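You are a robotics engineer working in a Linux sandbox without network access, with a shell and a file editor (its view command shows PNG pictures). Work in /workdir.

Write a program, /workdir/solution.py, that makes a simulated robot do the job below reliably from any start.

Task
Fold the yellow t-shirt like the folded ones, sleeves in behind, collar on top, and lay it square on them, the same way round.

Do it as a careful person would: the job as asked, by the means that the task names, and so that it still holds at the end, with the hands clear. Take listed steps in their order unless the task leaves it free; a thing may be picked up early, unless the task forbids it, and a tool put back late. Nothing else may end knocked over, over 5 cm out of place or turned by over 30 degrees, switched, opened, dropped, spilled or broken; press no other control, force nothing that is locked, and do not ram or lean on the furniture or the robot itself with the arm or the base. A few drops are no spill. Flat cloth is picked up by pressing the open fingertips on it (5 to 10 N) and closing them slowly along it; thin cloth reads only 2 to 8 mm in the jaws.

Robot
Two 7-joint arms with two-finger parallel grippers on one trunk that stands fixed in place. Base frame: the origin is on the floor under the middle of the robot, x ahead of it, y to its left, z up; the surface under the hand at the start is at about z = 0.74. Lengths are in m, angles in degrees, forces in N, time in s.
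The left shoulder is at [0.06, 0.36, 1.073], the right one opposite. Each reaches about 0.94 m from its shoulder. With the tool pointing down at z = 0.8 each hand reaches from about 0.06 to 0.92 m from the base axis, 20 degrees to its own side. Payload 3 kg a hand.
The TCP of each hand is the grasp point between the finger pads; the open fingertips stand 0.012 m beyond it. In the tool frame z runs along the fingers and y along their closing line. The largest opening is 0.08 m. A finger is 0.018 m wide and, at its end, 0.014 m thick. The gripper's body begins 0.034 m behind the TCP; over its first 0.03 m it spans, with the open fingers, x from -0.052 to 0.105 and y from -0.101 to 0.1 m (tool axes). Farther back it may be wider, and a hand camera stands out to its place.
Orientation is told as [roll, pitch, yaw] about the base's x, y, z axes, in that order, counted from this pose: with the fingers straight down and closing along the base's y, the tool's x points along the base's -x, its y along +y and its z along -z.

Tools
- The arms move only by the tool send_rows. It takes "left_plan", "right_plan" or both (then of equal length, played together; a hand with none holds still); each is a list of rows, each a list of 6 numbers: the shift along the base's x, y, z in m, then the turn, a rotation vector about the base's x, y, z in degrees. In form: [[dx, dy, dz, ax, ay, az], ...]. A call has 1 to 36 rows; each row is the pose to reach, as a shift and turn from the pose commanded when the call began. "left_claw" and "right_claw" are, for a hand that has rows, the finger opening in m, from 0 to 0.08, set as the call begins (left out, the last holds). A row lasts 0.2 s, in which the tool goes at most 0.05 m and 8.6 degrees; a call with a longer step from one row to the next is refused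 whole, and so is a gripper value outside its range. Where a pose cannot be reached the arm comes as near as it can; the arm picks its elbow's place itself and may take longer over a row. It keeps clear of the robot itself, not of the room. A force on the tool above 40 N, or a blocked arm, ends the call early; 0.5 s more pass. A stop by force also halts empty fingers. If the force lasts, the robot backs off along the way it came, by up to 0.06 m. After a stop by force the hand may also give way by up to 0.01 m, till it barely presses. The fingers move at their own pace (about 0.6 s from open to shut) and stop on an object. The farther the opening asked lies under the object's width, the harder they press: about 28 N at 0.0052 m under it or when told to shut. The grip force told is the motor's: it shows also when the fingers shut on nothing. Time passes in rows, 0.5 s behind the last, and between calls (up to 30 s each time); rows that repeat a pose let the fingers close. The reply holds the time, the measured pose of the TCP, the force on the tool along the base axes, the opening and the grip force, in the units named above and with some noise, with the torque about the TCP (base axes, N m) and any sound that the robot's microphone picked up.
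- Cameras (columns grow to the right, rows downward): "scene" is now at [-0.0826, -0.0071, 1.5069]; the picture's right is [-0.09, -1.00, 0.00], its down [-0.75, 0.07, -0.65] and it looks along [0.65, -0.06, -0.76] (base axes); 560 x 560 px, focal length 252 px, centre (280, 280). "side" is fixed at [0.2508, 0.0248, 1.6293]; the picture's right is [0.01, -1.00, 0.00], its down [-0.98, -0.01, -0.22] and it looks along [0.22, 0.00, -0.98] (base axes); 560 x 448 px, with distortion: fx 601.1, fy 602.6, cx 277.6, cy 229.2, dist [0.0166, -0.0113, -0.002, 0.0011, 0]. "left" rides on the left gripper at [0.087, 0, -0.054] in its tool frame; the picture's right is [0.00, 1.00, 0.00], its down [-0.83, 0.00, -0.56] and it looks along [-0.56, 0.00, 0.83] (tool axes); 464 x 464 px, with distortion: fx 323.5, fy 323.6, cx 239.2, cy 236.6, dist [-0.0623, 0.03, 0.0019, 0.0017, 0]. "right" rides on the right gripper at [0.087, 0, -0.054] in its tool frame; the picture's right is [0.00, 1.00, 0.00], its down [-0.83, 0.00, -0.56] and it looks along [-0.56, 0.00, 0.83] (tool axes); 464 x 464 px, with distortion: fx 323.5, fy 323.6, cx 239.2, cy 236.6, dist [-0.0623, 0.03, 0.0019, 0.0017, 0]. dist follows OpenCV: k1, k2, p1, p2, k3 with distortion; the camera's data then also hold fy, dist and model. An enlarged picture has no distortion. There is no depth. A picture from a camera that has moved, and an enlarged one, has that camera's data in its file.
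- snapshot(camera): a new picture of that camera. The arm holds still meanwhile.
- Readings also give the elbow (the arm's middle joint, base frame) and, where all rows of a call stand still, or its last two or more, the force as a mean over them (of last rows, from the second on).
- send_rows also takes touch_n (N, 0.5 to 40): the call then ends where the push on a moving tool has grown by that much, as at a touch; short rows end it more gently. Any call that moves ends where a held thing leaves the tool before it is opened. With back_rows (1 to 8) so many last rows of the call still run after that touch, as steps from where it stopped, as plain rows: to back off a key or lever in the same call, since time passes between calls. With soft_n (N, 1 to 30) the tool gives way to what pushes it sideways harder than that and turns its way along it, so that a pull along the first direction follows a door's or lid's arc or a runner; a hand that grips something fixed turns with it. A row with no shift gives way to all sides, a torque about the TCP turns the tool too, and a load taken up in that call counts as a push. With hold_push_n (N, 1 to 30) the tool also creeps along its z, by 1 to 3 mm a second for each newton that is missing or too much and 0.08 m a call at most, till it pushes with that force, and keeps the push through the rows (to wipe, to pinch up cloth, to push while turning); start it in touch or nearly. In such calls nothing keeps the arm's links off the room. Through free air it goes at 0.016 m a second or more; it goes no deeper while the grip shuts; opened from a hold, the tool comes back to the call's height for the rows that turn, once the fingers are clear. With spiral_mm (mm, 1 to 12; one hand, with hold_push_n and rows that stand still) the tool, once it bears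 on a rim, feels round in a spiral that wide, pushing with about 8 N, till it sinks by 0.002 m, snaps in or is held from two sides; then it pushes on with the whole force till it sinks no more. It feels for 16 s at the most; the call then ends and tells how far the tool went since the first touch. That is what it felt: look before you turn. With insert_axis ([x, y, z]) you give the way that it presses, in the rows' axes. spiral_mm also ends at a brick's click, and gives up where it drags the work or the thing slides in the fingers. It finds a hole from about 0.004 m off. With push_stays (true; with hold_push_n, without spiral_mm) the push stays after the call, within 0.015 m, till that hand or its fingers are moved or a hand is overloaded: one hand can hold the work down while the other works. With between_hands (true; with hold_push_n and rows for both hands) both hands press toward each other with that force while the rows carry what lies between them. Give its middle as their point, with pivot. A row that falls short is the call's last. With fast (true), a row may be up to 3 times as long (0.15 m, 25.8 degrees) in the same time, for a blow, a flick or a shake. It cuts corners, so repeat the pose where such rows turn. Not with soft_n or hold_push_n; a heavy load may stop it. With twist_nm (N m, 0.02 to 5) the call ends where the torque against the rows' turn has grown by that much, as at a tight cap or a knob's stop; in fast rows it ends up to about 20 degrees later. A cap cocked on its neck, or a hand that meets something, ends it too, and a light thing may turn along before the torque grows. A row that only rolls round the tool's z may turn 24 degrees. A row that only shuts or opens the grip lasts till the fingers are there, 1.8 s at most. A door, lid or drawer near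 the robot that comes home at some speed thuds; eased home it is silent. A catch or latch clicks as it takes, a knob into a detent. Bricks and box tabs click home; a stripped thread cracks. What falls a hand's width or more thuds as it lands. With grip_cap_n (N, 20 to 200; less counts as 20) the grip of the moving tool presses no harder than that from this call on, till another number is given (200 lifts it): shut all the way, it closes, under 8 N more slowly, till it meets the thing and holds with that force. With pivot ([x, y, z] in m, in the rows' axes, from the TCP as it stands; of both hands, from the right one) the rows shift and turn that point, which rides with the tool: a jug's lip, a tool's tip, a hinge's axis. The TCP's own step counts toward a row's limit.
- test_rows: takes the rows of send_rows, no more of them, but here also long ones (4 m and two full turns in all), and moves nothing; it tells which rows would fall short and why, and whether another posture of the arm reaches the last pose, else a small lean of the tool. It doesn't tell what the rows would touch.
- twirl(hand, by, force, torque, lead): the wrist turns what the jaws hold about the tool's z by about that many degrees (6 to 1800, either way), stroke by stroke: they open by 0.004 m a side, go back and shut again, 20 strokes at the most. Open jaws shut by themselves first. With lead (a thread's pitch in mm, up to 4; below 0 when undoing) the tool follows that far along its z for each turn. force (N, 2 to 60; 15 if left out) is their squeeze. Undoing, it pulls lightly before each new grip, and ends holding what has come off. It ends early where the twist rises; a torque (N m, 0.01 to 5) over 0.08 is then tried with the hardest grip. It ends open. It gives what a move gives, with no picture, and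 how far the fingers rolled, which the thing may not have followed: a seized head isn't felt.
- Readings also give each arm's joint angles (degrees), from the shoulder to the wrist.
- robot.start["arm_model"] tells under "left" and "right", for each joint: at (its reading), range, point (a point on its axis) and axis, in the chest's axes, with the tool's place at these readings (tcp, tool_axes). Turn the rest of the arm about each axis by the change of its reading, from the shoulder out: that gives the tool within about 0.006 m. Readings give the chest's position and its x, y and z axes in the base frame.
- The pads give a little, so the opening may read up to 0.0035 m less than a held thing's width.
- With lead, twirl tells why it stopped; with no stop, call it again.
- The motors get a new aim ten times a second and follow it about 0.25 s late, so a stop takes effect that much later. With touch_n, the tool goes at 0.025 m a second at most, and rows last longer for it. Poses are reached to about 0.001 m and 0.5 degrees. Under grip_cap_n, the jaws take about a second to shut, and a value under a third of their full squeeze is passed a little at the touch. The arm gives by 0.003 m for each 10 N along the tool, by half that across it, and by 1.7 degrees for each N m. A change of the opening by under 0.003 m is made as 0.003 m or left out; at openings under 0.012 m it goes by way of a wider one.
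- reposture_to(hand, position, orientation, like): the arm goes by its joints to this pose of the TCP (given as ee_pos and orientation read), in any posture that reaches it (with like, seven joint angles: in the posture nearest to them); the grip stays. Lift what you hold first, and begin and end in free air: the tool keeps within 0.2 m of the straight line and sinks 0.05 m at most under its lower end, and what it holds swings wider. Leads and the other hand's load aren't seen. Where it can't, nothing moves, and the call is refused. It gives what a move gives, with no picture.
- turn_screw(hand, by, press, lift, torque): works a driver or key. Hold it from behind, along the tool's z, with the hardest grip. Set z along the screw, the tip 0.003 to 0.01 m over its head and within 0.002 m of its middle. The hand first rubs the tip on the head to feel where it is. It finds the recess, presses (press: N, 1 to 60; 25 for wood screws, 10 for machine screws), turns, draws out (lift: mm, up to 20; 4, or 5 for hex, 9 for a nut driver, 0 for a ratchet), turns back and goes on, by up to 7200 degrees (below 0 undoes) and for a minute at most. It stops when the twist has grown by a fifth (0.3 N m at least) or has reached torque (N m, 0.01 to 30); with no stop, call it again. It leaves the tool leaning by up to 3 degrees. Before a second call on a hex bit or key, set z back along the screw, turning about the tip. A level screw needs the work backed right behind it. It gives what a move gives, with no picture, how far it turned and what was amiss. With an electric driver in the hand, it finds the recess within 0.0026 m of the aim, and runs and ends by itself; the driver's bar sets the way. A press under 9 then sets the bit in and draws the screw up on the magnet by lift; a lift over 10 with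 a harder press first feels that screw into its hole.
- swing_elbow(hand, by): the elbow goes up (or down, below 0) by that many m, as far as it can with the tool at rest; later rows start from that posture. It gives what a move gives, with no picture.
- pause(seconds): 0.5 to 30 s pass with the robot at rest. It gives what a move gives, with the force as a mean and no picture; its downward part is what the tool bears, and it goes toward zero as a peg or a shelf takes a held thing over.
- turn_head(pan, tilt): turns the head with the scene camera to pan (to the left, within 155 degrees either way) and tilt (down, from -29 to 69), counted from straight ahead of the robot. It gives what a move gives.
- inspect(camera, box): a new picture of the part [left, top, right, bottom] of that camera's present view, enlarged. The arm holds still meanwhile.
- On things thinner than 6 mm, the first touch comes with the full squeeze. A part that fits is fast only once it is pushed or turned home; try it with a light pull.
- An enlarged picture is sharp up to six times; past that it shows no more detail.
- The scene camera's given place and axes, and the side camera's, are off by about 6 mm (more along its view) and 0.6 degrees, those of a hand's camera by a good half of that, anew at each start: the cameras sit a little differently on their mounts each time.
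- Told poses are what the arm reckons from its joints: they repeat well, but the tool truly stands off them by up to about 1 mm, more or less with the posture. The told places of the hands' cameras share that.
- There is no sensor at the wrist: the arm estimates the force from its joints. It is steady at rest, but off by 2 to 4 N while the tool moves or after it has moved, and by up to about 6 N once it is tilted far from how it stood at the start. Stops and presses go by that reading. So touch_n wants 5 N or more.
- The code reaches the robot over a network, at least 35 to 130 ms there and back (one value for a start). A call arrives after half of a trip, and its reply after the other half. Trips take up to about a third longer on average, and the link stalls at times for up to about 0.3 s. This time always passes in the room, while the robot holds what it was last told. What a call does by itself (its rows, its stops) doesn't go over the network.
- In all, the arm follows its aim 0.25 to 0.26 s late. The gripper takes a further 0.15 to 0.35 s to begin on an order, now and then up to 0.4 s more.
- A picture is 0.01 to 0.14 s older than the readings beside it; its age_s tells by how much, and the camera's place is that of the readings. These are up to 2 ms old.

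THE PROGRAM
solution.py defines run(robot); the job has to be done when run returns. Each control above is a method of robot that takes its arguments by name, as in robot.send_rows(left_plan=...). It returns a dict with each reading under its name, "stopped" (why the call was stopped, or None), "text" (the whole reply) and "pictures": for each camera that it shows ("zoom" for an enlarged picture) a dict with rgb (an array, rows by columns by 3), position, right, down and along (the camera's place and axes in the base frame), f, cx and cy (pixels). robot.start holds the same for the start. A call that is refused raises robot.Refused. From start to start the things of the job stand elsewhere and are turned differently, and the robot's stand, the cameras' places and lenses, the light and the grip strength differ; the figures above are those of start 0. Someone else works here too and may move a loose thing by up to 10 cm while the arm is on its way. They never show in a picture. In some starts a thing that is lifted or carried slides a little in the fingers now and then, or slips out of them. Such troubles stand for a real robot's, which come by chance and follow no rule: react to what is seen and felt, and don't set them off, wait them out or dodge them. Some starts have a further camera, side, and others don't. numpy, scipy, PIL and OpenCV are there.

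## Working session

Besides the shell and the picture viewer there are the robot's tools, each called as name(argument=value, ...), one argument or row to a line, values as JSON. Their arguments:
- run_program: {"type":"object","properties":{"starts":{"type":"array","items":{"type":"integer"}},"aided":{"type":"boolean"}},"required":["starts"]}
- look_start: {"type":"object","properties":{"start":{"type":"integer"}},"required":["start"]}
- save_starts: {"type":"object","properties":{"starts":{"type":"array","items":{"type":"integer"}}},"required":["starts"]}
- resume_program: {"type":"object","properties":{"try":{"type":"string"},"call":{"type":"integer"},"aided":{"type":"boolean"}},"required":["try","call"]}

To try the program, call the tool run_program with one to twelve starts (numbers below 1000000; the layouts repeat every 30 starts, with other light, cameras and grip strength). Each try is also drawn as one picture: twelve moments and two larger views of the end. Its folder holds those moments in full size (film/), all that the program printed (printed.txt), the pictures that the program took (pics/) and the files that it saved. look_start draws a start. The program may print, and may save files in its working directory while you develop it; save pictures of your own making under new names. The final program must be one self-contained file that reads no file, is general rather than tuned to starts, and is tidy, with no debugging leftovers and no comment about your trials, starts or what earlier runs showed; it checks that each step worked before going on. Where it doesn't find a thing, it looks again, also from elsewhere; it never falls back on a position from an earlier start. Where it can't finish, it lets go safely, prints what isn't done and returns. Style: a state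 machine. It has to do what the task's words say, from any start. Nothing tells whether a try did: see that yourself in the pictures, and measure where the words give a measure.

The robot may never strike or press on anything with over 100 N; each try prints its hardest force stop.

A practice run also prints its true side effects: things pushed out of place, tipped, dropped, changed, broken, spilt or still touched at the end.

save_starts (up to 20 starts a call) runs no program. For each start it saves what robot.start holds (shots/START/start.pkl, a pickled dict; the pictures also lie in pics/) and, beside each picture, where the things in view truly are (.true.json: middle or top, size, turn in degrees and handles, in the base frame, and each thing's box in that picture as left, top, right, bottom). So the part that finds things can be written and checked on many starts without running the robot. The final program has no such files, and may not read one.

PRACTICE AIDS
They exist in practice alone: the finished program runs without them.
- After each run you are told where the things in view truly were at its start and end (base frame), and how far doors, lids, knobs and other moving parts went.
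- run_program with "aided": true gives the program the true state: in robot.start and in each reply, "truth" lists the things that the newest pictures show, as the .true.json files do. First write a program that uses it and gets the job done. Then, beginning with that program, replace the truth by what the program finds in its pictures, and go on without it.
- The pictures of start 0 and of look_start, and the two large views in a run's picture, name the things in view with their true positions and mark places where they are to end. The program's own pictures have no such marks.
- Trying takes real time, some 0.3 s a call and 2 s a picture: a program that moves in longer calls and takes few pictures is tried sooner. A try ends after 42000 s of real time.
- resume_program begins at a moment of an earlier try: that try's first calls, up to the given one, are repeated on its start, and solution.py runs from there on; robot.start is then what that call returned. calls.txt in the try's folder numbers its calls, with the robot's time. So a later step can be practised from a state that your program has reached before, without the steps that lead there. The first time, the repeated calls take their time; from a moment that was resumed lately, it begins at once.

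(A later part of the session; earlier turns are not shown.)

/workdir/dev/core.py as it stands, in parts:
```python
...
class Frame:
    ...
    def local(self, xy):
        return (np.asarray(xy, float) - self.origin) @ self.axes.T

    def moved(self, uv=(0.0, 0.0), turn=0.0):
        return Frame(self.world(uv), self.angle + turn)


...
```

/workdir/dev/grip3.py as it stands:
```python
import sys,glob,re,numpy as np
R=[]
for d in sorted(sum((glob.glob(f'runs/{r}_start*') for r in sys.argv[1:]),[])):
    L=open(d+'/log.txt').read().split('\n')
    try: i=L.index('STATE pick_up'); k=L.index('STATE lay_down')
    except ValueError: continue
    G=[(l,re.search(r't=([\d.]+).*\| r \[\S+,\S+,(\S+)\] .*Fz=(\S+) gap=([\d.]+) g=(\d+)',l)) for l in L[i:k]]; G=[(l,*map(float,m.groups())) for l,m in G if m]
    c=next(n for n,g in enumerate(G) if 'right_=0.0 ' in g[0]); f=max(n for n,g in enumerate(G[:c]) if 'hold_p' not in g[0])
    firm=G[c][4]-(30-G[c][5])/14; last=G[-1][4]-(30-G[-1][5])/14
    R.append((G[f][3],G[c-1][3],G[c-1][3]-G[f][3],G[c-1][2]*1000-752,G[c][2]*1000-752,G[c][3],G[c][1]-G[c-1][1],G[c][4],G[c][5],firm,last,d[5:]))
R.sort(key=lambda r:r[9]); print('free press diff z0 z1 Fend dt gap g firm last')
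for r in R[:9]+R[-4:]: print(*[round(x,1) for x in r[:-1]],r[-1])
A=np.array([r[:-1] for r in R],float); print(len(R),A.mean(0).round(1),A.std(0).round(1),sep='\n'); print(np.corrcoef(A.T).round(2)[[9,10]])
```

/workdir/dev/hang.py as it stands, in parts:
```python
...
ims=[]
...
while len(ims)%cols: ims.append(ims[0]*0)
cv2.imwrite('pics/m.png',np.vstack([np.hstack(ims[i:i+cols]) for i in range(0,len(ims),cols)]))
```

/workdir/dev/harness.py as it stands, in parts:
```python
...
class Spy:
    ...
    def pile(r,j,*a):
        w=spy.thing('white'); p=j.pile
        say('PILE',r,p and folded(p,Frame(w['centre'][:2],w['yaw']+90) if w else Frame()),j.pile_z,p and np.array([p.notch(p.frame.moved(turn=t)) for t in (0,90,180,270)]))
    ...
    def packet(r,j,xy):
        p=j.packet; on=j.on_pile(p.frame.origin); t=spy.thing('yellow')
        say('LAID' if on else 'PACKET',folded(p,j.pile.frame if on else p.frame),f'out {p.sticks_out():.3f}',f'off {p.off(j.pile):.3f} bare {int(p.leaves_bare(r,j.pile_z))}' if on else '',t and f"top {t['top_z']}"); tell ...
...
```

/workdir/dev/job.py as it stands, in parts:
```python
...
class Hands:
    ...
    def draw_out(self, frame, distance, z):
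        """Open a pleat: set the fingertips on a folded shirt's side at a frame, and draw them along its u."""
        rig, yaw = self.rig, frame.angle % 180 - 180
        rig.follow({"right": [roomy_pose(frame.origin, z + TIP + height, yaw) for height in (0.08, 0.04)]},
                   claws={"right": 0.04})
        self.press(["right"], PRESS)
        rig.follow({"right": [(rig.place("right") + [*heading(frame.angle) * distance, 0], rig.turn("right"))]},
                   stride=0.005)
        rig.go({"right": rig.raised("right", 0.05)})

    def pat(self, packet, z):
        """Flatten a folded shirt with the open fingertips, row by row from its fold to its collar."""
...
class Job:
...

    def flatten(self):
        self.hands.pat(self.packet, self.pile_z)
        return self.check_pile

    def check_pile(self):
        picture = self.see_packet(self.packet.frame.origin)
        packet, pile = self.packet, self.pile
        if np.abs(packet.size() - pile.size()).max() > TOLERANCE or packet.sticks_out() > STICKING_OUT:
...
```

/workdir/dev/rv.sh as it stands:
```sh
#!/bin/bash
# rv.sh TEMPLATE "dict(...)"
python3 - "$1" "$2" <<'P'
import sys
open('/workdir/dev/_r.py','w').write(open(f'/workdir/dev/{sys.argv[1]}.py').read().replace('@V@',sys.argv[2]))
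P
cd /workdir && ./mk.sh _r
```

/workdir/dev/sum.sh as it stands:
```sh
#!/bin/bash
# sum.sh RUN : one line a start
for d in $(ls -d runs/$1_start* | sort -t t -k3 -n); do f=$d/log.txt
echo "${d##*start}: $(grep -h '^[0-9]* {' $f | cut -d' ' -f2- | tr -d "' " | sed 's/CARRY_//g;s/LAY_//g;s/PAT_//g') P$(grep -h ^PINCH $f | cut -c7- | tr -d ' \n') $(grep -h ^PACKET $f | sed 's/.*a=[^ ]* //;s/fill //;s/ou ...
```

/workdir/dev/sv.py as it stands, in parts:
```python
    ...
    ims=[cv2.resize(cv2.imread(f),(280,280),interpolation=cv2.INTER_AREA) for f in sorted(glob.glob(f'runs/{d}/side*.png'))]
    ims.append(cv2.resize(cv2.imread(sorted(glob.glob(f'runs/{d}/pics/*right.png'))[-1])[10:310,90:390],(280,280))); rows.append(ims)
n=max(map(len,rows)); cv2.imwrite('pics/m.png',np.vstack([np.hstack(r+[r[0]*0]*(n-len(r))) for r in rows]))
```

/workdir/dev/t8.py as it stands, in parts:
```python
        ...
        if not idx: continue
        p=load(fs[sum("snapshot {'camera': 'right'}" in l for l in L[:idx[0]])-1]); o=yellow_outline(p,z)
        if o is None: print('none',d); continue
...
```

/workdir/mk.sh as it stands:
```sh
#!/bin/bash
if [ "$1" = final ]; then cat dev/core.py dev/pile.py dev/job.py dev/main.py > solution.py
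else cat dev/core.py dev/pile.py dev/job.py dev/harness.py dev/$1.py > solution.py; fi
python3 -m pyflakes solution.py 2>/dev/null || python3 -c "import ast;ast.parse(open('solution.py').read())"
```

resume_program(
  try="047_start212",
  call=128,
  aided=true,
)

```text
start 212: the program ran to its end; ended at 245 s after 31 calls; force stops 0; side effects: none; picture: runs/048_start212/film.png
truly, at the start (base frame, m): yellow t-shirt middle [0.563, -0.078, 0.742], its own corners (two of the hem, then the upper outer ends) [[0.335, -0.248, 0.742], [0.329, 0.084, 0.742], [0.674, 0.176, 0.743], [0.682, -0.328, 0.743]], the middle of its top edge [0.766, -0.074, 0.742], 100% lying open; folded white t-shirt middle [0.464, -0.439, 0.771], turned -81.0 degrees; folded red t-shirt middle [0.475, -0.427, 0.75], turned -83.0 degrees
truly, at the end (base frame, m): yellow t-shirt middle [0.456, -0.438, 0.796], its own corners (two of the hem, then the upper outer ends) [[0.542, -0.401, 0.789], [0.547, -0.449, 0.797], [0.497, -0.498, 0.789], [0.413, -0.36, 0.782]], the middle of its top edge [0.564, -0.413, 0.8], 26% lying open; folded white t-shirt middle [0.464, -0.439, 0.771], turned -81.0 degrees; folded red t-shirt middle [0.475, -0.427, 0.75], turned -83.0 degrees
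0 207x188 fill 0.92 off 19 top 0.841 [0.464, -0.439] | f 209x189 fill 0.92 off 18 top 0.82 [0.464, -0.439] | p 214x194 fill 0.92 off 19 top 0.82 [0.464, -0.439] |
```

```bash
cd /workdir; cat > dev/steps.py <<'E'
"""steps.py DIR... : the right-hand pictures of each try in a row"""
import sys,glob,cv2,numpy as np
rows=[]
for d in sys.argv[1:]:
    fs=sorted(glob.glob(f'runs/{d}/pics/*right.png')); n=sum(1 for l in open(f'runs/{d}/log.txt') if "snapshot {'camera': 'right'}" in l); ims=[]
    for f in fs[-n:][-5:]:
        im=cv2.resize(cv2.imread(f)[40:280,90:390],(375,300),interpolation=cv2.INTER_CUBIC); g=min(2.0,max(1,190/np.percentile(im[...,2],97))); ims.append(np.clip(im*g,0,255).astype('u1'))
    cv2.putText(ims[0],d,(3,15),0,0.5,(255,255,0),1); rows.append(ims)
m=max(map(len,rows)); cv2.imwrite('pics/m.png',np.vstack([np.hstack(r+[r[0]*0]*(m-len(r))) for r in rows]))
E
python3 dev/steps.py 048_start212; sed -n 4,9p runs/048_start212/log.txt | cut -c1-140
```

```text
LAID d=[0.009 0.004] a=1.3 0.207x0.188 fill 0.92 out 0.002 off 0.019 bare 0 top 0.841
TRUTH on mid [-0.002 -0.003] [[0.087, 0.019], [0.081, -0.031], [0.026, -0.068], [-0.034, 0.079], [0.105, -0.004]] top 0.841 open 0.24
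#3 send t=196.1 w=12 right_=0.03 | r [0.391,-0.445,0.828] [0,0,12] Fz=0.1 gap=29.7 g=0 E=[0.14,-0.38,1.39] 
#4 send t=198.1 w=47 hold_p=7 | r [0.392,-0.445,0.812] [0,0,11] Fz=1.2 gap=29.4 g=0 E=[0.16,-0.38,1.38] 
#5 send t=199.6 w=75 | r [0.367,-0.45,0.811] [0,0,11] Fz=0.3 gap=29.7 g=0 E=[0.15,-0.38,1.39] 
#6 send t=200.6 w=91 | r [0.366,-0.45,0.862] [0,0,11] Fz=-0.6 gap=29.7 g=0 E=[0.08,-0.37,1.4] 
```

View /workdir/pics/m.png

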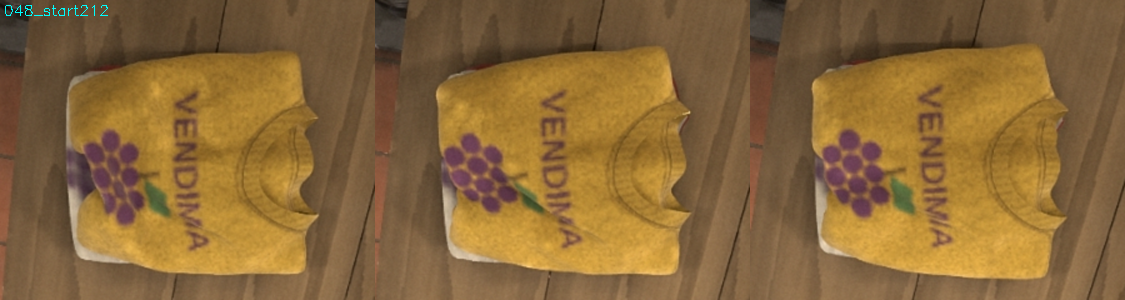

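```bash
cd /workdir; dev/rv.sh r12 "dict(pile=((0.461,-0.435),10.1),steps='pfp',far=0.035,inset=0.035,gap=0.045)"
```

```text
(no output)
```

resume_program(
  try="047_start212",
  call=128,
  aided=true,
)

```text
start 212: the program ran to its end; ended at 279 s after 50 calls; force stops 0; side effects: none; picture: runs/049_start212/film.png
truly, at the start (base frame, m): yellow t-shirt middle [0.563, -0.078, 0.742], its own corners (two of the hem, then the upper outer ends) [[0.335, -0.248, 0.742], [0.329, 0.084, 0.742], [0.674, 0.176, 0.743], [0.682, -0.328, 0.743]], the middle of its top edge [0.766, -0.074, 0.742], 100% lying open; folded white t-shirt middle [0.464, -0.439, 0.771], turned -81.0 degrees; folded red t-shirt middle [0.475, -0.427, 0.75], turned -83.0 degrees
truly, at the end (base frame, m): yellow t-shirt middle [0.458, -0.438, 0.795], its own corners (two of the hem, then the upper outer ends) [[0.544, -0.4, 0.788], [0.547, -0.451, 0.796], [0.498, -0.499, 0.788], [0.414, -0.359, 0.782]], the middle of its top edge [0.565, -0.416, 0.787], 27% lying open; folded white t-shirt middle [0.464, -0.439, 0.771], turned -81.0 degrees; folded red t-shirt middle [0.475, -0.427, 0.75], turned -83.0 degrees
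0 207x188 fill 0.92 off 17 top 0.841 [0.464, -0.439] | p 213x194 fill 0.92 off 17 top 0.824 [0.464, -0.439] | f 216x195 fill 0.91 off 16 top 0.818 [0.464, -0.439] | p 217x197 fill 0.91 off 18 top 0.819 [0.464, -0.439] |
```

```bash
cd /workdir; dev/rv.sh r12 "dict(pile=((0.461,-0.435),10.1),steps='fp',far=0.04,inset=0.035,gap=0.045)"
```

```text
(no output)
```

resume_program(
  try="047_start212",
  call=128,
  aided=true,
)

```text
start 212: the program ran to its end; ended at 242 s after 29 calls; force stops 0; side effects: none; picture: runs/050_start212/film.png
truly, at the start (base frame, m): yellow t-shirt middle [0.563, -0.078, 0.742], its own corners (two of the hem, then the upper outer ends) [[0.335, -0.248, 0.742], [0.329, 0.084, 0.742], [0.674, 0.176, 0.743], [0.682, -0.328, 0.743]], the middle of its top edge [0.766, -0.074, 0.742], 100% lying open; folded white t-shirt middle [0.464, -0.439, 0.771], turned -81.0 degrees; folded red t-shirt middle [0.475, -0.427, 0.75], turned -83.0 degrees
truly, at the end (base frame, m): yellow t-shirt middle [0.454, -0.439, 0.796], its own corners (two of the hem, then the upper outer ends) [[0.54, -0.401, 0.791], [0.546, -0.449, 0.797], [0.496, -0.499, 0.789], [0.41, -0.361, 0.782]], the middle of its top edge [0.562, -0.414, 0.799], 26% lying open; folded white t-shirt middle [0.464, -0.439, 0.771], turned -81.0 degrees; folded red t-shirt middle [0.475, -0.427, 0.75], turned -83.0 degrees
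0 207x188 fill 0.92 off 17 top 0.841 [0.464, -0.439] | f 212x190 fill 0.92 off 15 top 0.818 [0.464, -0.439] | p 216x196 fill 0.91 off 18 top 0.819 [0.464, -0.439] |
```

```bash
cd /workdir; python3 dev/steps.py 048_start212 049_start212 050_start212
```

```text
(no output)
```

View /workdir/pics/m.png

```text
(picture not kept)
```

```bash
cd /workdir; cp dev/core.py dev/core_047.bak; cp dev/job.py dev/job_047.bak
python3 - <<'E'
p='dev/job.py'; s=open(p).read()
a='''        """Open a pleat: set the fingertips on a folded shirt's side at a frame, and draw them along its u."""
        rig, yaw = self.rig, frame.angle % 180 - 180
'''
b='''        """Open a pleat: set the fingertips on a folded shirt at a frame, and draw them along its u."""
        rig, yaw = self.rig, (frame.angle + 135) % 180 - 135
'''
assert a in s; s=s.replace(a,b)
a='''    def flatten(self):
        self.hands.pat(self.packet, self.pile_z)
'''
b='''    def flatten(self):
        """Stroke out the hump that the fingers left at the fold, then pat the whole shirt down."""
        fold = self.packet.frame.moved((-self.packet.length / 2, 0), 180)
        short = self.pile.length / 2 + self.pile.frame.local(fold.origin)[0]
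        self.hands.draw_out(fold.moved((-0.035, 0)), float(np.clip(short + 0.022, 0.015, 0.04)), self.pile_z)
        self.hands.pat(self.packet, self.pile_z)
'''
assert a in s; s=s.replace(a,b)
open(p,'w').write(s)
E
./mk.sh e11; python3 dev/mock.py | tail -c 330; grep -A6 'STATE flatten' /tmp/mock/log.txt | cut -c1-120
```

```text
lay_down LAID d=[-0.  0.] a=-0.1 0.225x0.183 fill 0.99 out 0.001 off 0.001 bare 0 top 0 > smooth LAID d=[-0.  0.] a=0.1 0.225x0.183 fill 0.99 out 0.001 off 0.001 bare 0 top 0 > flatten DRAW 162 0.023 > check_pile LAID d=[-0. -0.] a=0.1 0.225x0.184 fill 0.99 out 0.001 off 0.001 bare 0 top 0 150
The shirt lies folded on the pile.
STATE flatten
#125 send t=96.0 w=3 right_=0.04 | r [0.386,-0.386,0.824] [0,0,-18] Fz=0.0 gap=40.0 g=0 E=[0.14,-0.34,1.39] 
#126 send t=97.0 w=3 hold_p=7.0 | r [0.386,-0.386,0.824] [0,0,-18] Fz=0.0 gap=40.0 g=0 E=[0.14,-0.34,1.39] 
#127 send t=98.0 w=3 | r [0.365,-0.379,0.824] [0,0,-18] Fz=0.0 gap=40.0 g=0 E=[0.14,-0.34,1.39] 
#128 send t=99.0 w=3 | r [0.365,-0.379,0.874] [0,0,-18] Fz=0.0 gap=40.0 g=0 E=[0.14,-0.34,1.39] 
DRAW 162 0.023
#129 send t=100.0 w=3 right_=0.08 | r [0.359,-0.408,0.826] [0,2,-18] Fz=0.0 gap=80.0 g=0 E=[0.14,-0.34,1.39] 
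```

run_program(
  starts=[213,214,215,218,219,221,222,223,227,229,231,233],
  aided=true,
)

```text
start 213: the program ran to its end; ended at 275 s after 169 calls; force stops 0; side effects: none; picture: runs/051_start213/film.png
truly, at the start (base frame, m): yellow t-shirt middle [0.562, -0.081, 0.742], its own corners (two of the hem, then the upper outer ends) [[0.357, -0.28, 0.742], [0.309, 0.05, 0.742], [0.639, 0.185, 0.743], [0.713, -0.314, 0.743]], the middle of its top edge [0.763, -0.051, 0.742], 100% lying open; folded white t-shirt middle [0.558, -0.566, 0.771], turned -108.0 degrees; folded red t-shirt middle [0.567, -0.564, 0.75], turned -110.0 degrees
truly, at the end (base frame, m): yellow t-shirt middle [0.529, -0.562, 0.798], its own corners (two of the hem, then the upper outer ends) [[0.58, -0.57, 0.784], [0.564, -0.598, 0.783], [0.595, -0.532, 0.798], [0.563, -0.511, 0.789]], the middle of its top edge [0.639, -0.61, 0.783], 26% lying open; folded white t-shirt middle [0.558, -0.566, 0.771], turned -108.0 degrees; folded red t-shirt middle [0.567, -0.564, 0.75], turned -110.0 degrees
The shirt lies folded on the pile.

start 214: the program ran to its end; ended at 250 s after 155 calls; force stops 0; side effects: none; picture: runs/051_start214/film.png
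truly, at the start (base frame, m): yellow t-shirt middle [0.538, -0.033, 0.742], its own corners (two of the hem, then the upper outer ends) [[0.324, -0.222, 0.742], [0.291, 0.11, 0.742], [0.628, 0.229, 0.743], [0.677, -0.273, 0.743]], the middle of its top edge [0.74, -0.013, 0.742], 100% lying open; folded white t-shirt middle [0.496, -0.503, 0.771], turned -117.0 degrees; folded red t-shirt middle [0.505, -0.499, 0.75], turned -119.0 degrees
truly, at the end (base frame, m): yellow t-shirt middle [0.473, -0.493, 0.795], its own corners (two of the hem, then the upper outer ends) [[0.569, -0.507, 0.787], [0.528, -0.542, 0.789], [0.449, -0.562, 0.783], [0.492, -0.427, 0.783]], the middle of its top edge [0.571, -0.552, 0.783], 28% lying open; folded white t-shirt middle [0.496, -0.503, 0.771], turned -116.0 degrees; folded red t-shirt middle [0.505, -0.499, 0.75], turned -119.0 degrees
The shirt lies folded on the pile.

start 215: the program ran to its end; ended at 240 s after 155 calls; force stops 0; side effects: none; picture: runs/051_start215/film.png
truly, at the start (base frame, m): yellow t-shirt middle [0.508, -0.012, 0.742], its own corners (two of the hem, then the upper outer ends) [[0.256, -0.145, 0.742], [0.301, 0.185, 0.742], [0.656, 0.223, 0.743], [0.588, -0.277, 0.743]], the middle of its top edge [0.709, -0.039, 0.742], 100% lying open; folded white t-shirt middle [0.454, -0.436, 0.771], turned -79.0 degrees; folded red t-shirt middle [0.465, -0.423, 0.75], turned -82.0 degrees
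truly, at the end (base frame, m): yellow t-shirt middle [0.433, -0.436, 0.793], its own corners (two of the hem, then the upper outer ends) [[0.525, -0.406, 0.791], [0.525, -0.445, 0.796], [0.459, -0.39, 0.804], [0.408, -0.368, 0.793]], the middle of its top edge [0.541, -0.414, 0.783], 28% lying open; folded white t-shirt middle [0.454, -0.436, 0.771], turned -79.0 degrees; folded red t-shirt middle [0.465, -0.423, 0.75], turned -82.0 degrees
The shirt lies folded on the pile.

start 218: the program ran to its end; ended at 247 s after 152 calls; force stops 0; side effects: none; picture: runs/051_start218/film.png
truly, at the start (base frame, m): yellow t-shirt middle [0.536, -0.117, 0.742], its own corners (two of the hem, then the upper outer ends) [[0.329, -0.313, 0.742], [0.284, 0.017, 0.742], [0.616, 0.149, 0.743], [0.684, -0.352, 0.743]], the middle of its top edge [0.737, -0.09, 0.742], 100% lying open; folded white t-shirt middle [0.462, -0.554, 0.771], turned -104.0 degrees; folded red t-shirt middle [0.472, -0.555, 0.75], turned -106.0 degrees
truly, at the end (base frame, m): yellow t-shirt middle [0.443, -0.547, 0.793], its own corners (two of the hem, then the upper outer ends) [[0.545, -0.556, 0.791], [0.521, -0.582, 0.798], [0.494, -0.51, 0.805], [0.439, -0.473, 0.79]], the middle of its top edge [0.542, -0.578, 0.786], 27% lying open; folded white t-shirt middle [0.462, -0.554, 0.771], turned -104.0 degrees; folded red t-shirt middle [0.472, -0.555, 0.75], turned -106.0 degrees
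The shirt lies folded on the pile.

start 219: the program ran to its end; ended at 246 s after 154 calls; force stops 0; side effects: none; picture: runs/051_start219/film.png
truly, at the start (base frame, m): yellow t-shirt middle [0.549, 0.029, 0.742], its own corners (two of the hem, then the upper outer ends) [[0.356, -0.182, 0.742], [0.288, 0.144, 0.742], [0.61, 0.299, 0.743], [0.71, -0.194, 0.742]], the middle of its top edge [0.748, 0.07, 0.742], 100% lying open; folded white t-shirt middle [0.528, -0.529, 0.771], turned -85.0 degrees; folded red t-shirt middle [0.54, -0.521, 0.75], turned -87.0 degrees
truly, at the end (base frame, m): yellow t-shirt middle [0.51, -0.526, 0.793], its own corners (two of the hem, then the upper outer ends) [[0.61, -0.498, 0.793], [0.594, -0.523, 0.786], [0.534, -0.503, 0.795], [0.481, -0.439, 0.785]], the middle of its top edge [0.62, -0.517, 0.796], 28% lying open; folded white t-shirt middle [0.528, -0.529, 0.771], turned -85.0 degrees; folded red t-shirt middle [0.54, -0.521, 0.75], turned -87.0 degrees
The shirt lies folded on the pile.

start 221: the program ran to its end; ended at 233 s after 158 calls; force stops 0; side effects: none; picture: runs/051_start221/film.png
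truly, at the start (base frame, m): yellow t-shirt middle [0.549, -0.114, 0.742], its own corners (two of the hem, then the upper outer ends) [[0.311, -0.27, 0.742], [0.325, 0.062, 0.742], [0.675, 0.133, 0.743], [0.653, -0.371, 0.743]], the middle of its top edge [0.752, -0.123, 0.742], 100% lying open; folded white t-shirt middle [0.487, -0.548, 0.771], turned -103.0 degrees; folded red t-shirt middle [0.497, -0.549, 0.75], turned -106.0 degrees
truly, at the end (base frame, m): yellow t-shirt middle [0.481, -0.543, 0.793], its own corners (two of the hem, then the upper outer ends) [[0.564, -0.541, 0.792], [0.556, -0.608, 0.792], [0.491, -0.656, 0.77], [0.491, -0.453, 0.768]], the middle of its top edge [0.587, -0.542, 0.789], 29% lying open; folded white t-shirt middle [0.488, -0.549, 0.771], turned -104.0 degrees; folded red t-shirt middle [0.497, -0.549, 0.75], turned -106.0 degrees
Not done: the shirt is not folded as neatly as those on the pile.

start 222: the program ran to its end; ended at 258 s after 162 calls; force stops 0; side effects: none; picture: runs/051_start222/film.png
truly, at the start (base frame, m): yellow t-shirt middle [0.566, 0.069, 0.742], its own corners (two of the hem, then the upper outer ends) [[0.313, -0.062, 0.742], [0.361, 0.268, 0.742], [0.716, 0.302, 0.743], [0.643, -0.197, 0.743]], the middle of its top edge [0.767, 0.04, 0.742], 100% lying open; folded white t-shirt middle [0.543, -0.372, 0.771], turned -61.0 degrees; folded red t-shirt middle [0.55, -0.368, 0.75], turned -64.0 degrees
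truly, at the end (base frame, m): yellow t-shirt middle [0.532, -0.379, 0.794], its own corners (two of the hem, then the upper outer ends) [[0.599, -0.32, 0.8], [0.611, -0.368, 0.794], [0.558, -0.314, 0.8], [0.496, -0.331, 0.791]], the middle of its top edge [0.627, -0.343, 0.783], 26% lying open; folded white t-shirt middle [0.543, -0.372, 0.771], turned -61.0 degrees; folded red t-shirt middle [0.55, -0.368, 0.75], turned -64.0 degrees
The shirt lies folded on the pile.

start 223: the program ran to its end; ended at 250 s after 163 calls; force stops 0; side effects: none; picture: runs/051_start223/film.png
truly, at the start (base frame, m): yellow t-shirt middle [0.561, -0.004, 0.742], its own corners (two of the hem, then the upper outer ends) [[0.336, -0.179, 0.742], [0.324, 0.154, 0.742], [0.667, 0.253, 0.743], [0.685, -0.251, 0.743]], the middle of its top edge [0.764, 0.004, 0.742], 100% lying open; folded white t-shirt middle [0.448, -0.564, 0.771], turned -67.0 degrees; folded red t-shirt middle [0.455, -0.557, 0.75], turned -69.0 degrees
truly, at the end (base frame, m): yellow t-shirt middle [0.422, -0.568, 0.793], its own corners (two of the hem, then the upper outer ends) [[0.503, -0.513, 0.79], [0.505, -0.532, 0.79], [0.433, -0.498, 0.802], [0.372, -0.518, 0.791]], the middle of its top edge [0.515, -0.527, 0.784], 25% lying open; folded white t-shirt middle [0.448, -0.564, 0.771], turned -67.0 degrees; folded red t-shirt middle [0.455, -0.557, 0.75], turned -69.0 degrees
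The shirt lies folded on the pile.

start 227: the program ran to its end; ended at 240 s after 149 calls; force stops 0; side effects: none; picture: runs/051_start227/film.png
truly, at the start (base frame, m): yellow t-shirt middle [0.532, -0.066, 0.742], its own corners (two of the hem, then the upper outer ends) [[0.311, -0.246, 0.742], [0.291, 0.087, 0.742], [0.63, 0.193, 0.742], [0.662, -0.31, 0.743]], the middle of its top edge [0.735, -0.053, 0.742], 100% lying open; folded white t-shirt middle [0.554, -0.437, 0.771], turned -97.0 degrees; folded red t-shirt middle [0.564, -0.44, 0.75], turned -99.0 degrees
truly, at the end (base frame, m): yellow t-shirt middle [0.558, -0.435, 0.793], its own corners (two of the hem, then the upper outer ends) [[0.633, -0.433, 0.788], [0.611, -0.443, 0.783], [0.67, -0.537, 0.744], [0.531, -0.351, 0.786]], the middle of its top edge [0.64, -0.45, 0.785], 28% lying open; folded white t-shirt middle [0.554, -0.437, 0.771], turned -97.0 degrees; folded red t-shirt middle [0.564, -0.44, 0.75], turned -99.0 degrees
The shirt lies folded on the pile.

start 229: the program ran to its end; ended at 229 s after 155 calls; force stops 0; side effects: none; picture: runs/051_start229/film.png
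truly, at the start (base frame, m): yellow t-shirt middle [0.568, -0.042, 0.742], its own corners (two of the hem, then the upper outer ends) [[0.345, -0.219, 0.742], [0.329, 0.114, 0.742], [0.671, 0.216, 0.743], [0.695, -0.288, 0.743]], the middle of its top edge [0.771, -0.032, 0.742], 100% lying open; folded white t-shirt middle [0.471, -0.521, 0.771], turned -78.0 degrees; folded red t-shirt middle [0.482, -0.509, 0.75], turned -81.0 degrees
truly, at the end (base frame, m): yellow t-shirt middle [0.461, -0.523, 0.794], its own corners (two of the hem, then the upper outer ends) [[0.563, -0.49, 0.794], [0.548, -0.534, 0.792], [0.501, -0.48, 0.799], [0.451, -0.447, 0.782]], the middle of its top edge [0.562, -0.513, 0.792], 26% lying open; folded white t-shirt middle [0.471, -0.521, 0.771], turned -78.0 degrees; folded red t-shirt middle [0.482, -0.509, 0.75], turned -81.0 degrees
The shirt lies folded on the pile.

start 231: the program ran to its end; ended at 271 s after 182 calls; force stops 0; side effects: none; picture: runs/051_start231/film.png
truly, at the start (base frame, m): yellow t-shirt middle [0.563, 0.103, 0.742], its own corners (two of the hem, then the upper outer ends) [[0.358, -0.096, 0.742], [0.31, 0.234, 0.742], [0.64, 0.37, 0.743], [0.714, -0.13, 0.743]], the middle of its top edge [0.764, 0.133, 0.742], 100% lying open; folded white t-shirt middle [0.485, -0.323, 0.771], turned -92.0 degrees; folded red t-shirt middle [0.495, -0.321, 0.75], turned -94.0 degrees
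truly, at the end (base frame, m): yellow t-shirt middle [0.473, -0.316, 0.793], its own corners (two of the hem, then the upper outer ends) [[0.564, -0.306, 0.791], [0.558, -0.318, 0.79], [0.498, -0.273, 0.804], [0.456, -0.226, 0.781]], the middle of its top edge [0.579, -0.337, 0.783], 27% lying open; folded white t-shirt middle [0.485, -0.323, 0.771], turned -92.0 degrees; folded red t-shirt middle [0.495, -0.321, 0.75], turned -94.0 degrees
The shirt lies folded on the pile.

start 233: the program ran to its end; ended at 249 s after 153 calls; force stops 0; side effects: none; picture: runs/051_start233/film.png
truly, at the start (base frame, m): yellow t-shirt middle [0.567, -0.033, 0.742], its own corners (two of the hem, then the upper outer ends) [[0.37, -0.239, 0.742], [0.309, 0.089, 0.742], [0.634, 0.236, 0.743], [0.726, -0.26, 0.743]], the middle of its top edge [0.766, 0.004, 0.742], 100% lying open; folded white t-shirt middle [0.401, -0.39, 0.771], turned -96.0 degrees; folded red t-shirt middle [0.411, -0.393, 0.75], turned -99.0 degrees
truly, at the end (base frame, m): yellow t-shirt middle [0.383, -0.384, 0.793], its own corners (two of the hem, then the upper outer ends) [[0.485, -0.377, 0.79], [0.466, -0.427, 0.789], [0.428, -0.348, 0.808], [0.371, -0.314, 0.79]], the middle of its top edge [0.488, -0.389, 0.786], 27% lying open; folded white t-shirt middle [0.401, -0.39, 0.771], turned -96.0 degrees; folded red t-shirt middle [0.411, -0.393, 0.75], turned -99.0 degrees
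The shirt lies folded on the pile.
```

```bash
cd /workdir; dev/sum.sh 051; python3 dev/grip3.py 051 | head -5; grep -h '!!' runs/051_*/log.txt | cut -c1-250; python3 dev/shots.py 051 6 300 PACKET:0,LAID:-2,LAID:-1
```

```text
213: P[2.2,3.1][4.6,3.4][2.4,3.7][7.1] 238x184 0.96 top 784 => d=[-006 -012] a=-3.8 235x175 0.95 out 004 off 023 top 831 => d=[-007 -011] a=-3.8 235x177 0.95 out 004 off 022 top 0.83 => d=[-007 -011] a=-3.8 234x177 0.95 out 003 off 021 top 0.83 => d=[-007 -011] a=-3.7 234x178 0.95 out 004 off 021 top 0.83 => d=[-007 -011] a=-3.4 234x176 0.96 out 003 off 022 top 821 
214: P[3.2,3.2][3.6,3.7][2.7,2.9][6.9] 232x203 0.96 top 775 => d=[-011 -001] a=-3.6 206x177 0.95 out 003 off 025 top 848 => d=[-008 -002] a=-5.1 212x183 0.95 out 004 off 021 top 848 => d=[-007 -0. ] a=-2.2 223x191 0.94 out 001 off 010 top 0.82 2short 
215: P[3.8,3.5][3.8,3.2][3.2,3.2][8.4] 222x188 0.98 top 776 => d=[ 0. -001] a=-1.3 210x173 0.96 out 004 off 008 top 832 => d=[001 0. ] a=-0.9 209x176 0.97 out 003 off 009 top 829 => d=[ 004 -0. ] a=-1.0 216x184 0.97 out 002 off 009 top 827 => d=[-008 0. ] a=0.1 222x187 0.97 out 001 off 008 top 812 
218: P[2.9,4.3][4.0,3.2][2.9,2.9][9.7] 214x187 0.98 top 781 => d=[-003 -002] a=-1.0 208x178 0.97 out 002 off 012 top 832 => d=[-003 -002] a=-0.5 211x184 0.96 out 004 off 010 top 831 => d=[-008 -001] a=-0.3 217x188 0.96 out 002 off 012 top 0.81 
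219: P[4.6,3.1][3.6,3.7][1.9,3.1][8.2] 217x194 0.98 top 777 => d=[005 005] a=3.1 205x186 0.95 out 001 off 019 top 833 => d=[005 001] a=1.4 205x191 0.95 out 003 off 016 top 827 => d=[005 002] a=2.2 208x198 0.95 out 002 off 017 top 826 => d=[-008 002] a=0.7 214x201 0.96 out 003 off 014 top 811 2short 
221: P[2.8,3.1][4.0,3.1][3.4,2.8][7.7] 223x198 0.97 top 779 => d=[ 009 -0. ] a=0.0 214x181 0.92 out 009 off 014 top 834 => d=[008 004] a=0.6 212x189 0.92 out 011 off 015 top 834 => d=[005 004] a=2.9 208x211 0.95 out 005 off 023 top 828 => d=[0. 005] a=1.3 225x210 0.92 out 006 off 021 top 814 1short 
222: P[3.4,3.1][4.7,3.4][2.1,2.9][8.6] 221x175 0.98 top 0.78 => d=[-0. -005] a=-6.9 213x172 0.98 out 002 off 024 top 828 => d=[-0. -004] a=-7.0 213x173 0.98 out 001 off 021 top 826 => d=[ 001 -005] a=-6.8 215x176 0.98 out 003 off 021 top 822 => d=[ 002 -002] a=-6.2 219x175 0.97 out 001 off 018 top 821 => d=[-002 -004] a=-5.8 221x178 0.97 out 001 off 017 top 812 1short 
223: P[3.9,3.1][2.9,3.1][2.6,2.6][9.1] 212x174 0.98 top 779 => d=[011 005] a=2.1 200x168 0.96 out 003 off 025 top 834 => d=[0.01 002] a=1.3 199x172 0.96 out 002 off 024 top 833 => d=[012 005] a=2.8 205x172 0.96 out 002 off 025 top 826 => d=[013 001] a=0.4 204x181 0.95 out 004 off 023 top 825 => d=[-014 003] a=1.3 214x180 0.96 out 002 off 020 top 812 
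227: P[3.7,3.7][4.3,3.1][2.7,2.7][8.2] 221x189 0.97 top 783 => d=[ 017 -007] a=-1.5 213x181 0.91 out 010 off 023 bare 1 top 833 => d=[ 015 -002] a=2.9 208x190 0.94 out 012 off 027 bare 1 top 0.83 => d=[ 009 -001] a=4.1 220x191 0.93 out 012 off 017 top 819 2short 
229: P[4.2,3.3][3.2,3.7][3.2,3.0][7.6] 225x193 0.98 top 779 => d=[ 005 -004] a=-6.2 208x175 0.95 out 002 off 023 top 0.84 => d=[ 006 -003] a=-5.2 209x177 0.95 out 002 off 022 top 839 => d=[005 0. ] a=-4.1 207x188 0.95 out 004 off 021 top 839 => d=[-001 0. ] a=-3.8 219x192 0.94 out 007 off 012 top 815 
231: P[3.0,3.3][3.0,3.3][3.3,3.3][3.3,3.3][8.3] 218x186 0.98 top 778 => d=[001 006] a=0.8 209x173 0.97 out 002 off 012 top 834 => d=[001 002] a=-0.3 212x178 0.96 out 004 off 006 top 829 => d=[001 002] a=-0.8 215x184 0.97 out 002 off 006 top 829 => d=[-0. 002] a=0.4 223x186 0.96 out 004 off 005 top 812 1short 
233: P[3.4,3.2][2.5,2.9][2.9,2.3][8.4] 215x188 0.97 top 779 => d=[-002 -002] a=-1.3 204x178 0.96 out 003 off 013 top 831 => d=[-002 001] a=-0.1 204x184 0.96 out 003 off 012 top 829 => d=[-001 -001] a=-0.7 209x190 0.95 out 003 off 009 top 827 => d=[-009 001] a=0.4 215x191 0.96 out 002 off 014 top 813 2short 
free press diff z0 z1 Fend dt gap g firm last
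3.2 10.1 6.9 8.0 8.0 9.5 3.7 7.1 14.0 6.0 5.0 051_start213
-1.4 7.5 8.9 4.0 4.0 8.0 5.8 6.9 17.0 6.0 5.0 051_start214
1.5 9.1 7.6 8.0 8.0 9.1 2.4 7.6 14.0 6.5 4.7 051_start229
1.2 9.3 8.1 8.0 9.0 8.5 2.7 8.4 13.0 7.2 6.3 051_start215
```

View /workdir/pics/m.png

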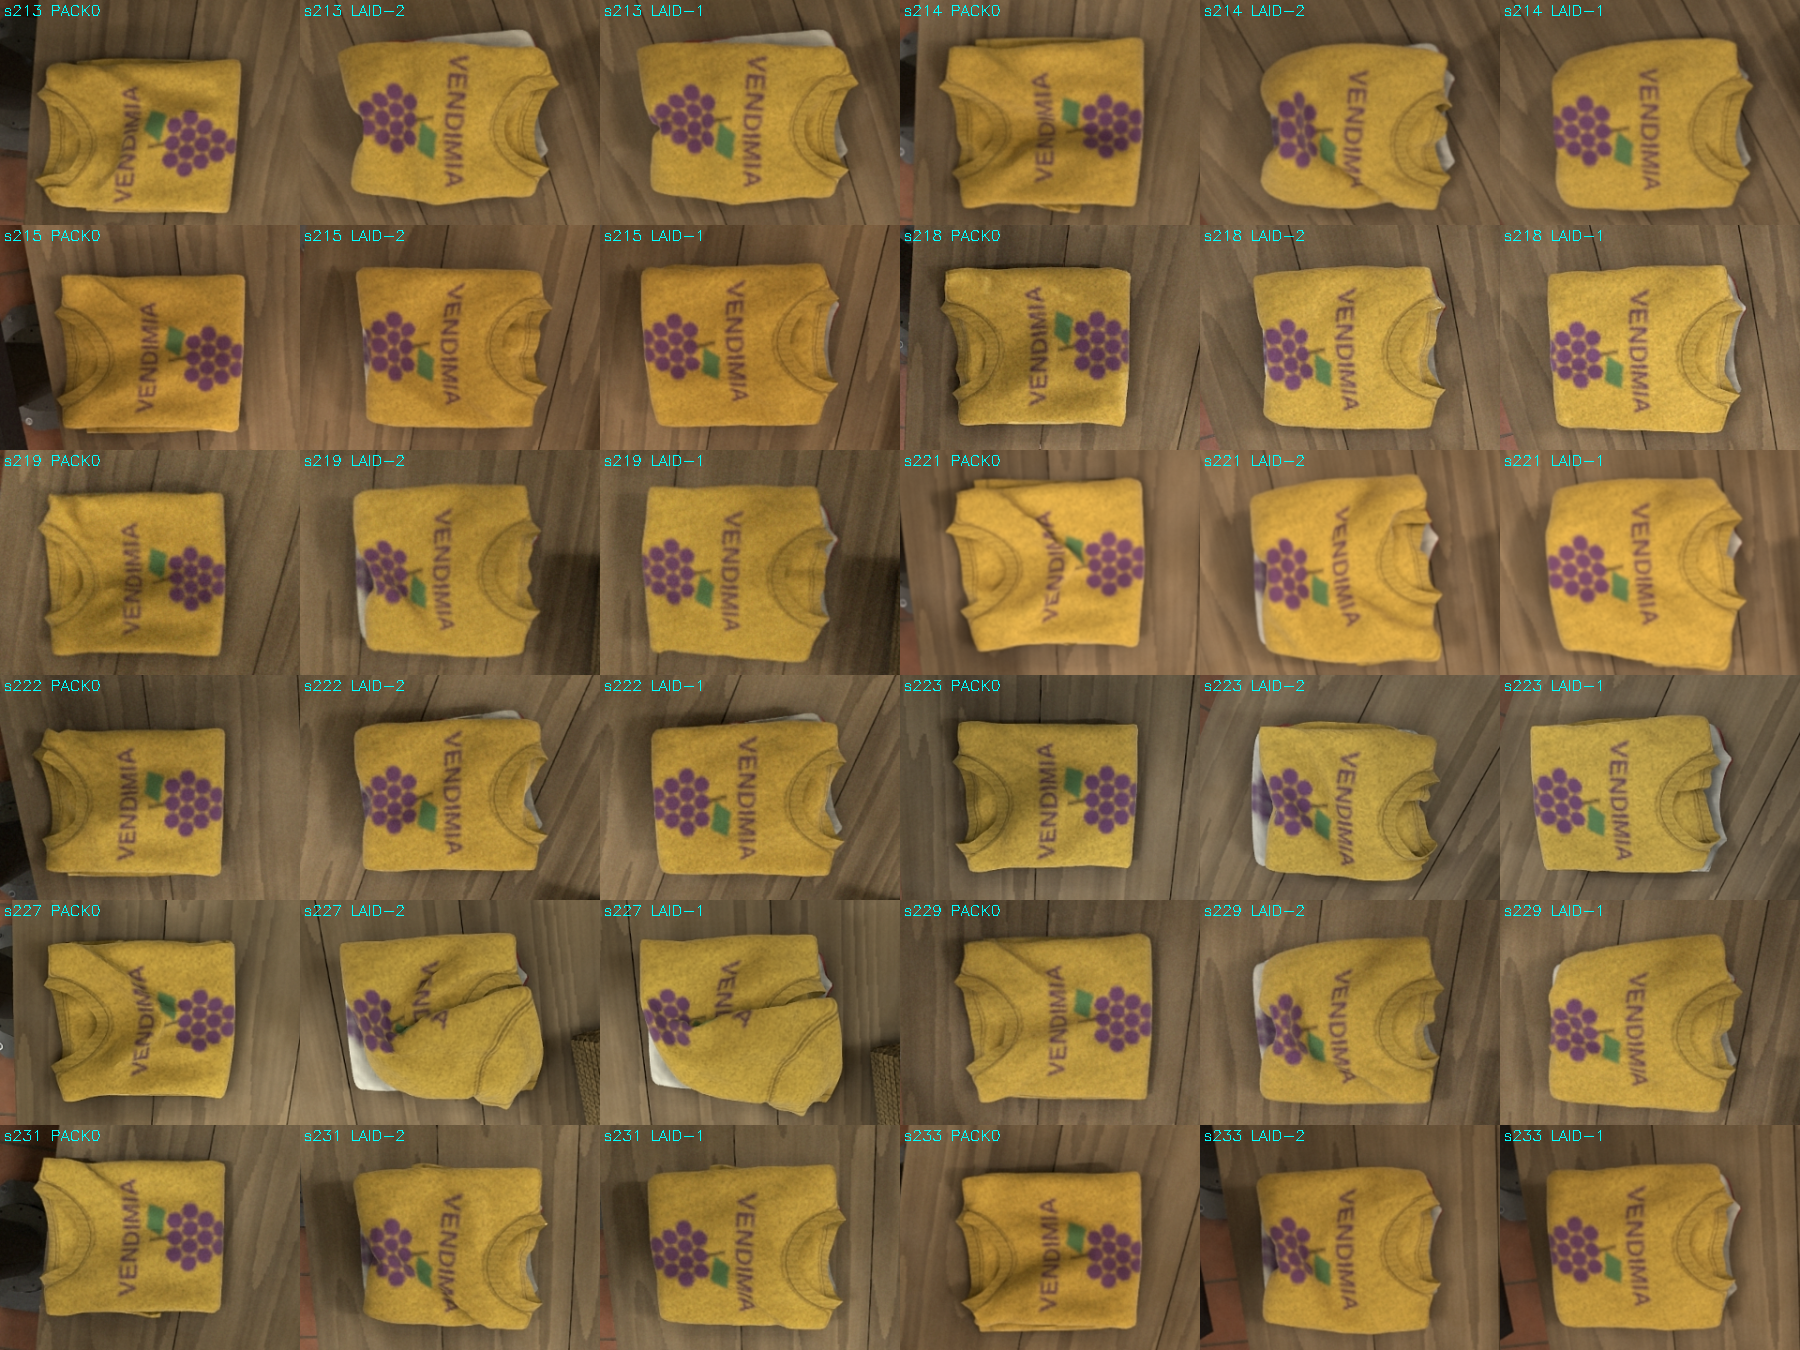

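```bash
cd /workdir; cat dev/hang.py; for s in 227 221; do grep -E '^(TRUTH|PACKET|LAID|BEYOND|HALF|FIT|PINCH|SHORT)' runs/051_start$s/log.txt | cut -c1-190; done; python3 dev/hang.py 6 051_start227 051_start221 051_start215 051_start218 051_start223 051_start233; cp pics/m.png pics/h.png;  python3 - <<'E'
import glob,cv2,numpy as np
rows=[]
for s in (227,221,215):
    d=f'/workdir/runs/051_start{s}'; L=open(d+'/log.txt').read().split('\n'); fs=sorted(glob.glob(d+'/pics/*right.png'))[1:]; ims=[]
    for tag,off in (('STATE fold_half',1),('PACKET',0),('STATE pick_up',1),('LAID',0)):
        i=next(i for i,l in enumerate(L) if l.startswith(tag)); k=sum(1 for l in L[:i] if "snapshot {'camera': 'right'}" in l)+off
        im=cv2.imread(fs[k-1]); g=min(2.0,max(1,190/np.percentile(im[...,2],97))); ims.append(np.clip(im*g,0,255).astype('u1')[:340])
    rows.append(np.hstack(ims))
cv2.imwrite('/workdir/pics/m.png',np.vstack(rows))
E
```

```text
import sys,glob,cv2,re,numpy as np
ims=[]
for d in sys.argv[2:]:
    d='runs/'+d; L=open(d+'/log.txt').read().split('\n'); zs=sorted(glob.glob(d+'/pics/*zoom*.png'))
    i=next(i for i,l in enumerate(L) if l.startswith('HEAD')); k=sum(1 for l in L[:i] if ' inspect ' in l)
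    g=[re.search(r'gap=([\d.]+) g=(\d+)',l) for l in L[:i]]; g=[m for m in g if m][-1]
    im=cv2.resize(cv2.imread(zs[k-1]),(230,230),interpolation=cv2.INTER_AREA); gn=min(2.0,max(1,190/np.percentile(im[...,2],97))); im=np.clip(im*gn,0,255).astype('u1')
    cv2.putText(im,f"{d.split('start')[1]} {g[1]}/{g[2]}",(3,222),0,0.5,(255,255,0),1); ims.append(im)
cols=int(sys.argv[1])
while len(ims)%cols: ims.append(ims[0]*0)
cv2.imwrite('pics/m.png',np.vstack([np.hstack(ims[i:i+cols]) for i in range(0,len(ims),cols)]))
PINCH [3.7, 3.7]
FIT [] 0.743
FIT [1] 0.978
BEYOND -0.003
PINCH [4.3, 3.1]
FIT [1] 0.64
FIT [1, -1] 0.966
BEYOND -0.002
PINCH [2.7, 2.7]
SHORT {'left': [0.124, -0.003, 0.028], 'right': [0.094, -0.001, 0.02]}
SHORT {'left': [0.006, 0.029, 0.003], 'right': [-0.0, -0.009, -0.001]}
FIT [1, -1] 0.387
HALF 0.015 0.52
PACKET d=[0. 0.] a=0.0 0.221x0.189 fill 0.97 out 0.002  top 0.783
TRUTH packet mid [-0.013  0.002] [[0.077, 0.021], [0.078, -0.022], [-0.018, -0.067], [-0.04, 0.086], [0.096, 0.006]] top 0.783 open 0.26
PINCH [8.2]
LAID d=[ 0.017 -0.007] a=-1.5 0.213x0.181 fill 0.91 out 0.010 off 0.023 bare 1 top 0.833
TRUTH on mid [ 0.01  -0.001] [[0.081, 0.0], [0.063, -0.004], [0.135, -0.07], [-0.022, 0.077], [0.087, -0.014]] top 0.833 open 0.24
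LAID d=[ 0.015 -0.002] a=2.9 0.208x0.190 fill 0.94 out 0.012 off 0.027 bare 1 top 0.83
TRUTH on mid [ 0.011 -0.001] [[0.085, 0.007], [0.063, -0.004], [0.132, -0.084], [-0.025, 0.079], [0.091, -0.008]] top 0.83 open 0.27
LAID d=[ 0.009 -0.001] a=4.1 0.220x0.191 fill 0.93 out 0.012 off 0.017 bare 0 top 0.819
TRUTH on mid [ 0.009 -0.001] [[0.084, 0.008], [0.063, -0.004], [0.131, -0.091], [-0.026, 0.08], [0.092, -0.008]] top 0.819 open 0.28
PINCH [2.8, 3.1]
SHORT {'right': [0.001, -0.011, 0.025], 'left': [0.018, -0.012, 0.025]}
FIT [] 0.74
FIT [1] 0.982
BEYOND -0.003
PINCH [4.0, 3.1]
FIT [1] 0.662
FIT [1, -1] 0.967
BEYOND 0.003
PINCH [3.4, 2.8]
FIT [1, -1] 0.408
HALF 0.009 0.52
PACKET d=[0. 0.] a=0.0 0.223x0.198 fill 0.97 out 0.006  top 0.779
TRUTH packet mid [-0.012  0.004] [[0.082, 0.031], [0.073, -0.027], [-0.021, -0.075], [-0.022, 0.096], [0.101, 0.006]] top 0.779 open 0.28
PINCH [7.7]
LAID d=[ 0.009 -0.   ] a=0.0 0.214x0.181 fill 0.92 out 0.009 off 0.014 bare 0 top 0.834
TRUTH on mid [-0.001 -0.003] [[0.079, 0.016], [0.08, -0.027], [0.036, -0.095], [-0.006, 0.081], [0.088, 0.018]] top 0.834 open 0.22
LAID d=[0.008 0.004] a=0.6 0.212x0.189 fill 0.92 out 0.011 off 0.015 bare 0 top 0.834
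TRUTH on mid [0. 0.] [[0.079, 0.02], [0.081, -0.027], [0.036, -0.095], [-0.006, 0.089], [0.087, 0.02]] top 0.834 open 0.24
LAID d=[0.005 0.004] a=2.9 0.208x0.211 fill 0.95 out 0.005 off 0.023 bare 0 top 0.828
TRUTH on mid [-0.    -0.001] [[0.077, 0.022], [0.081, -0.043], [0.034, -0.106], [-0.013, 0.091], [0.095, 0.026]] top 0.828 open 0.27
LAID d=[0.    0.005] a=1.3 0.225x0.210 fill 0.92 out 0.006 off 0.021 bare 0 top 0.814
TRUTH on mid [-0.004 -0.001] [[0.077, 0.019], [0.084, -0.048], [0.031, -0.109], [-0.014, 0.089], [0.1, 0.023]] top 0.814 open 0.29
```

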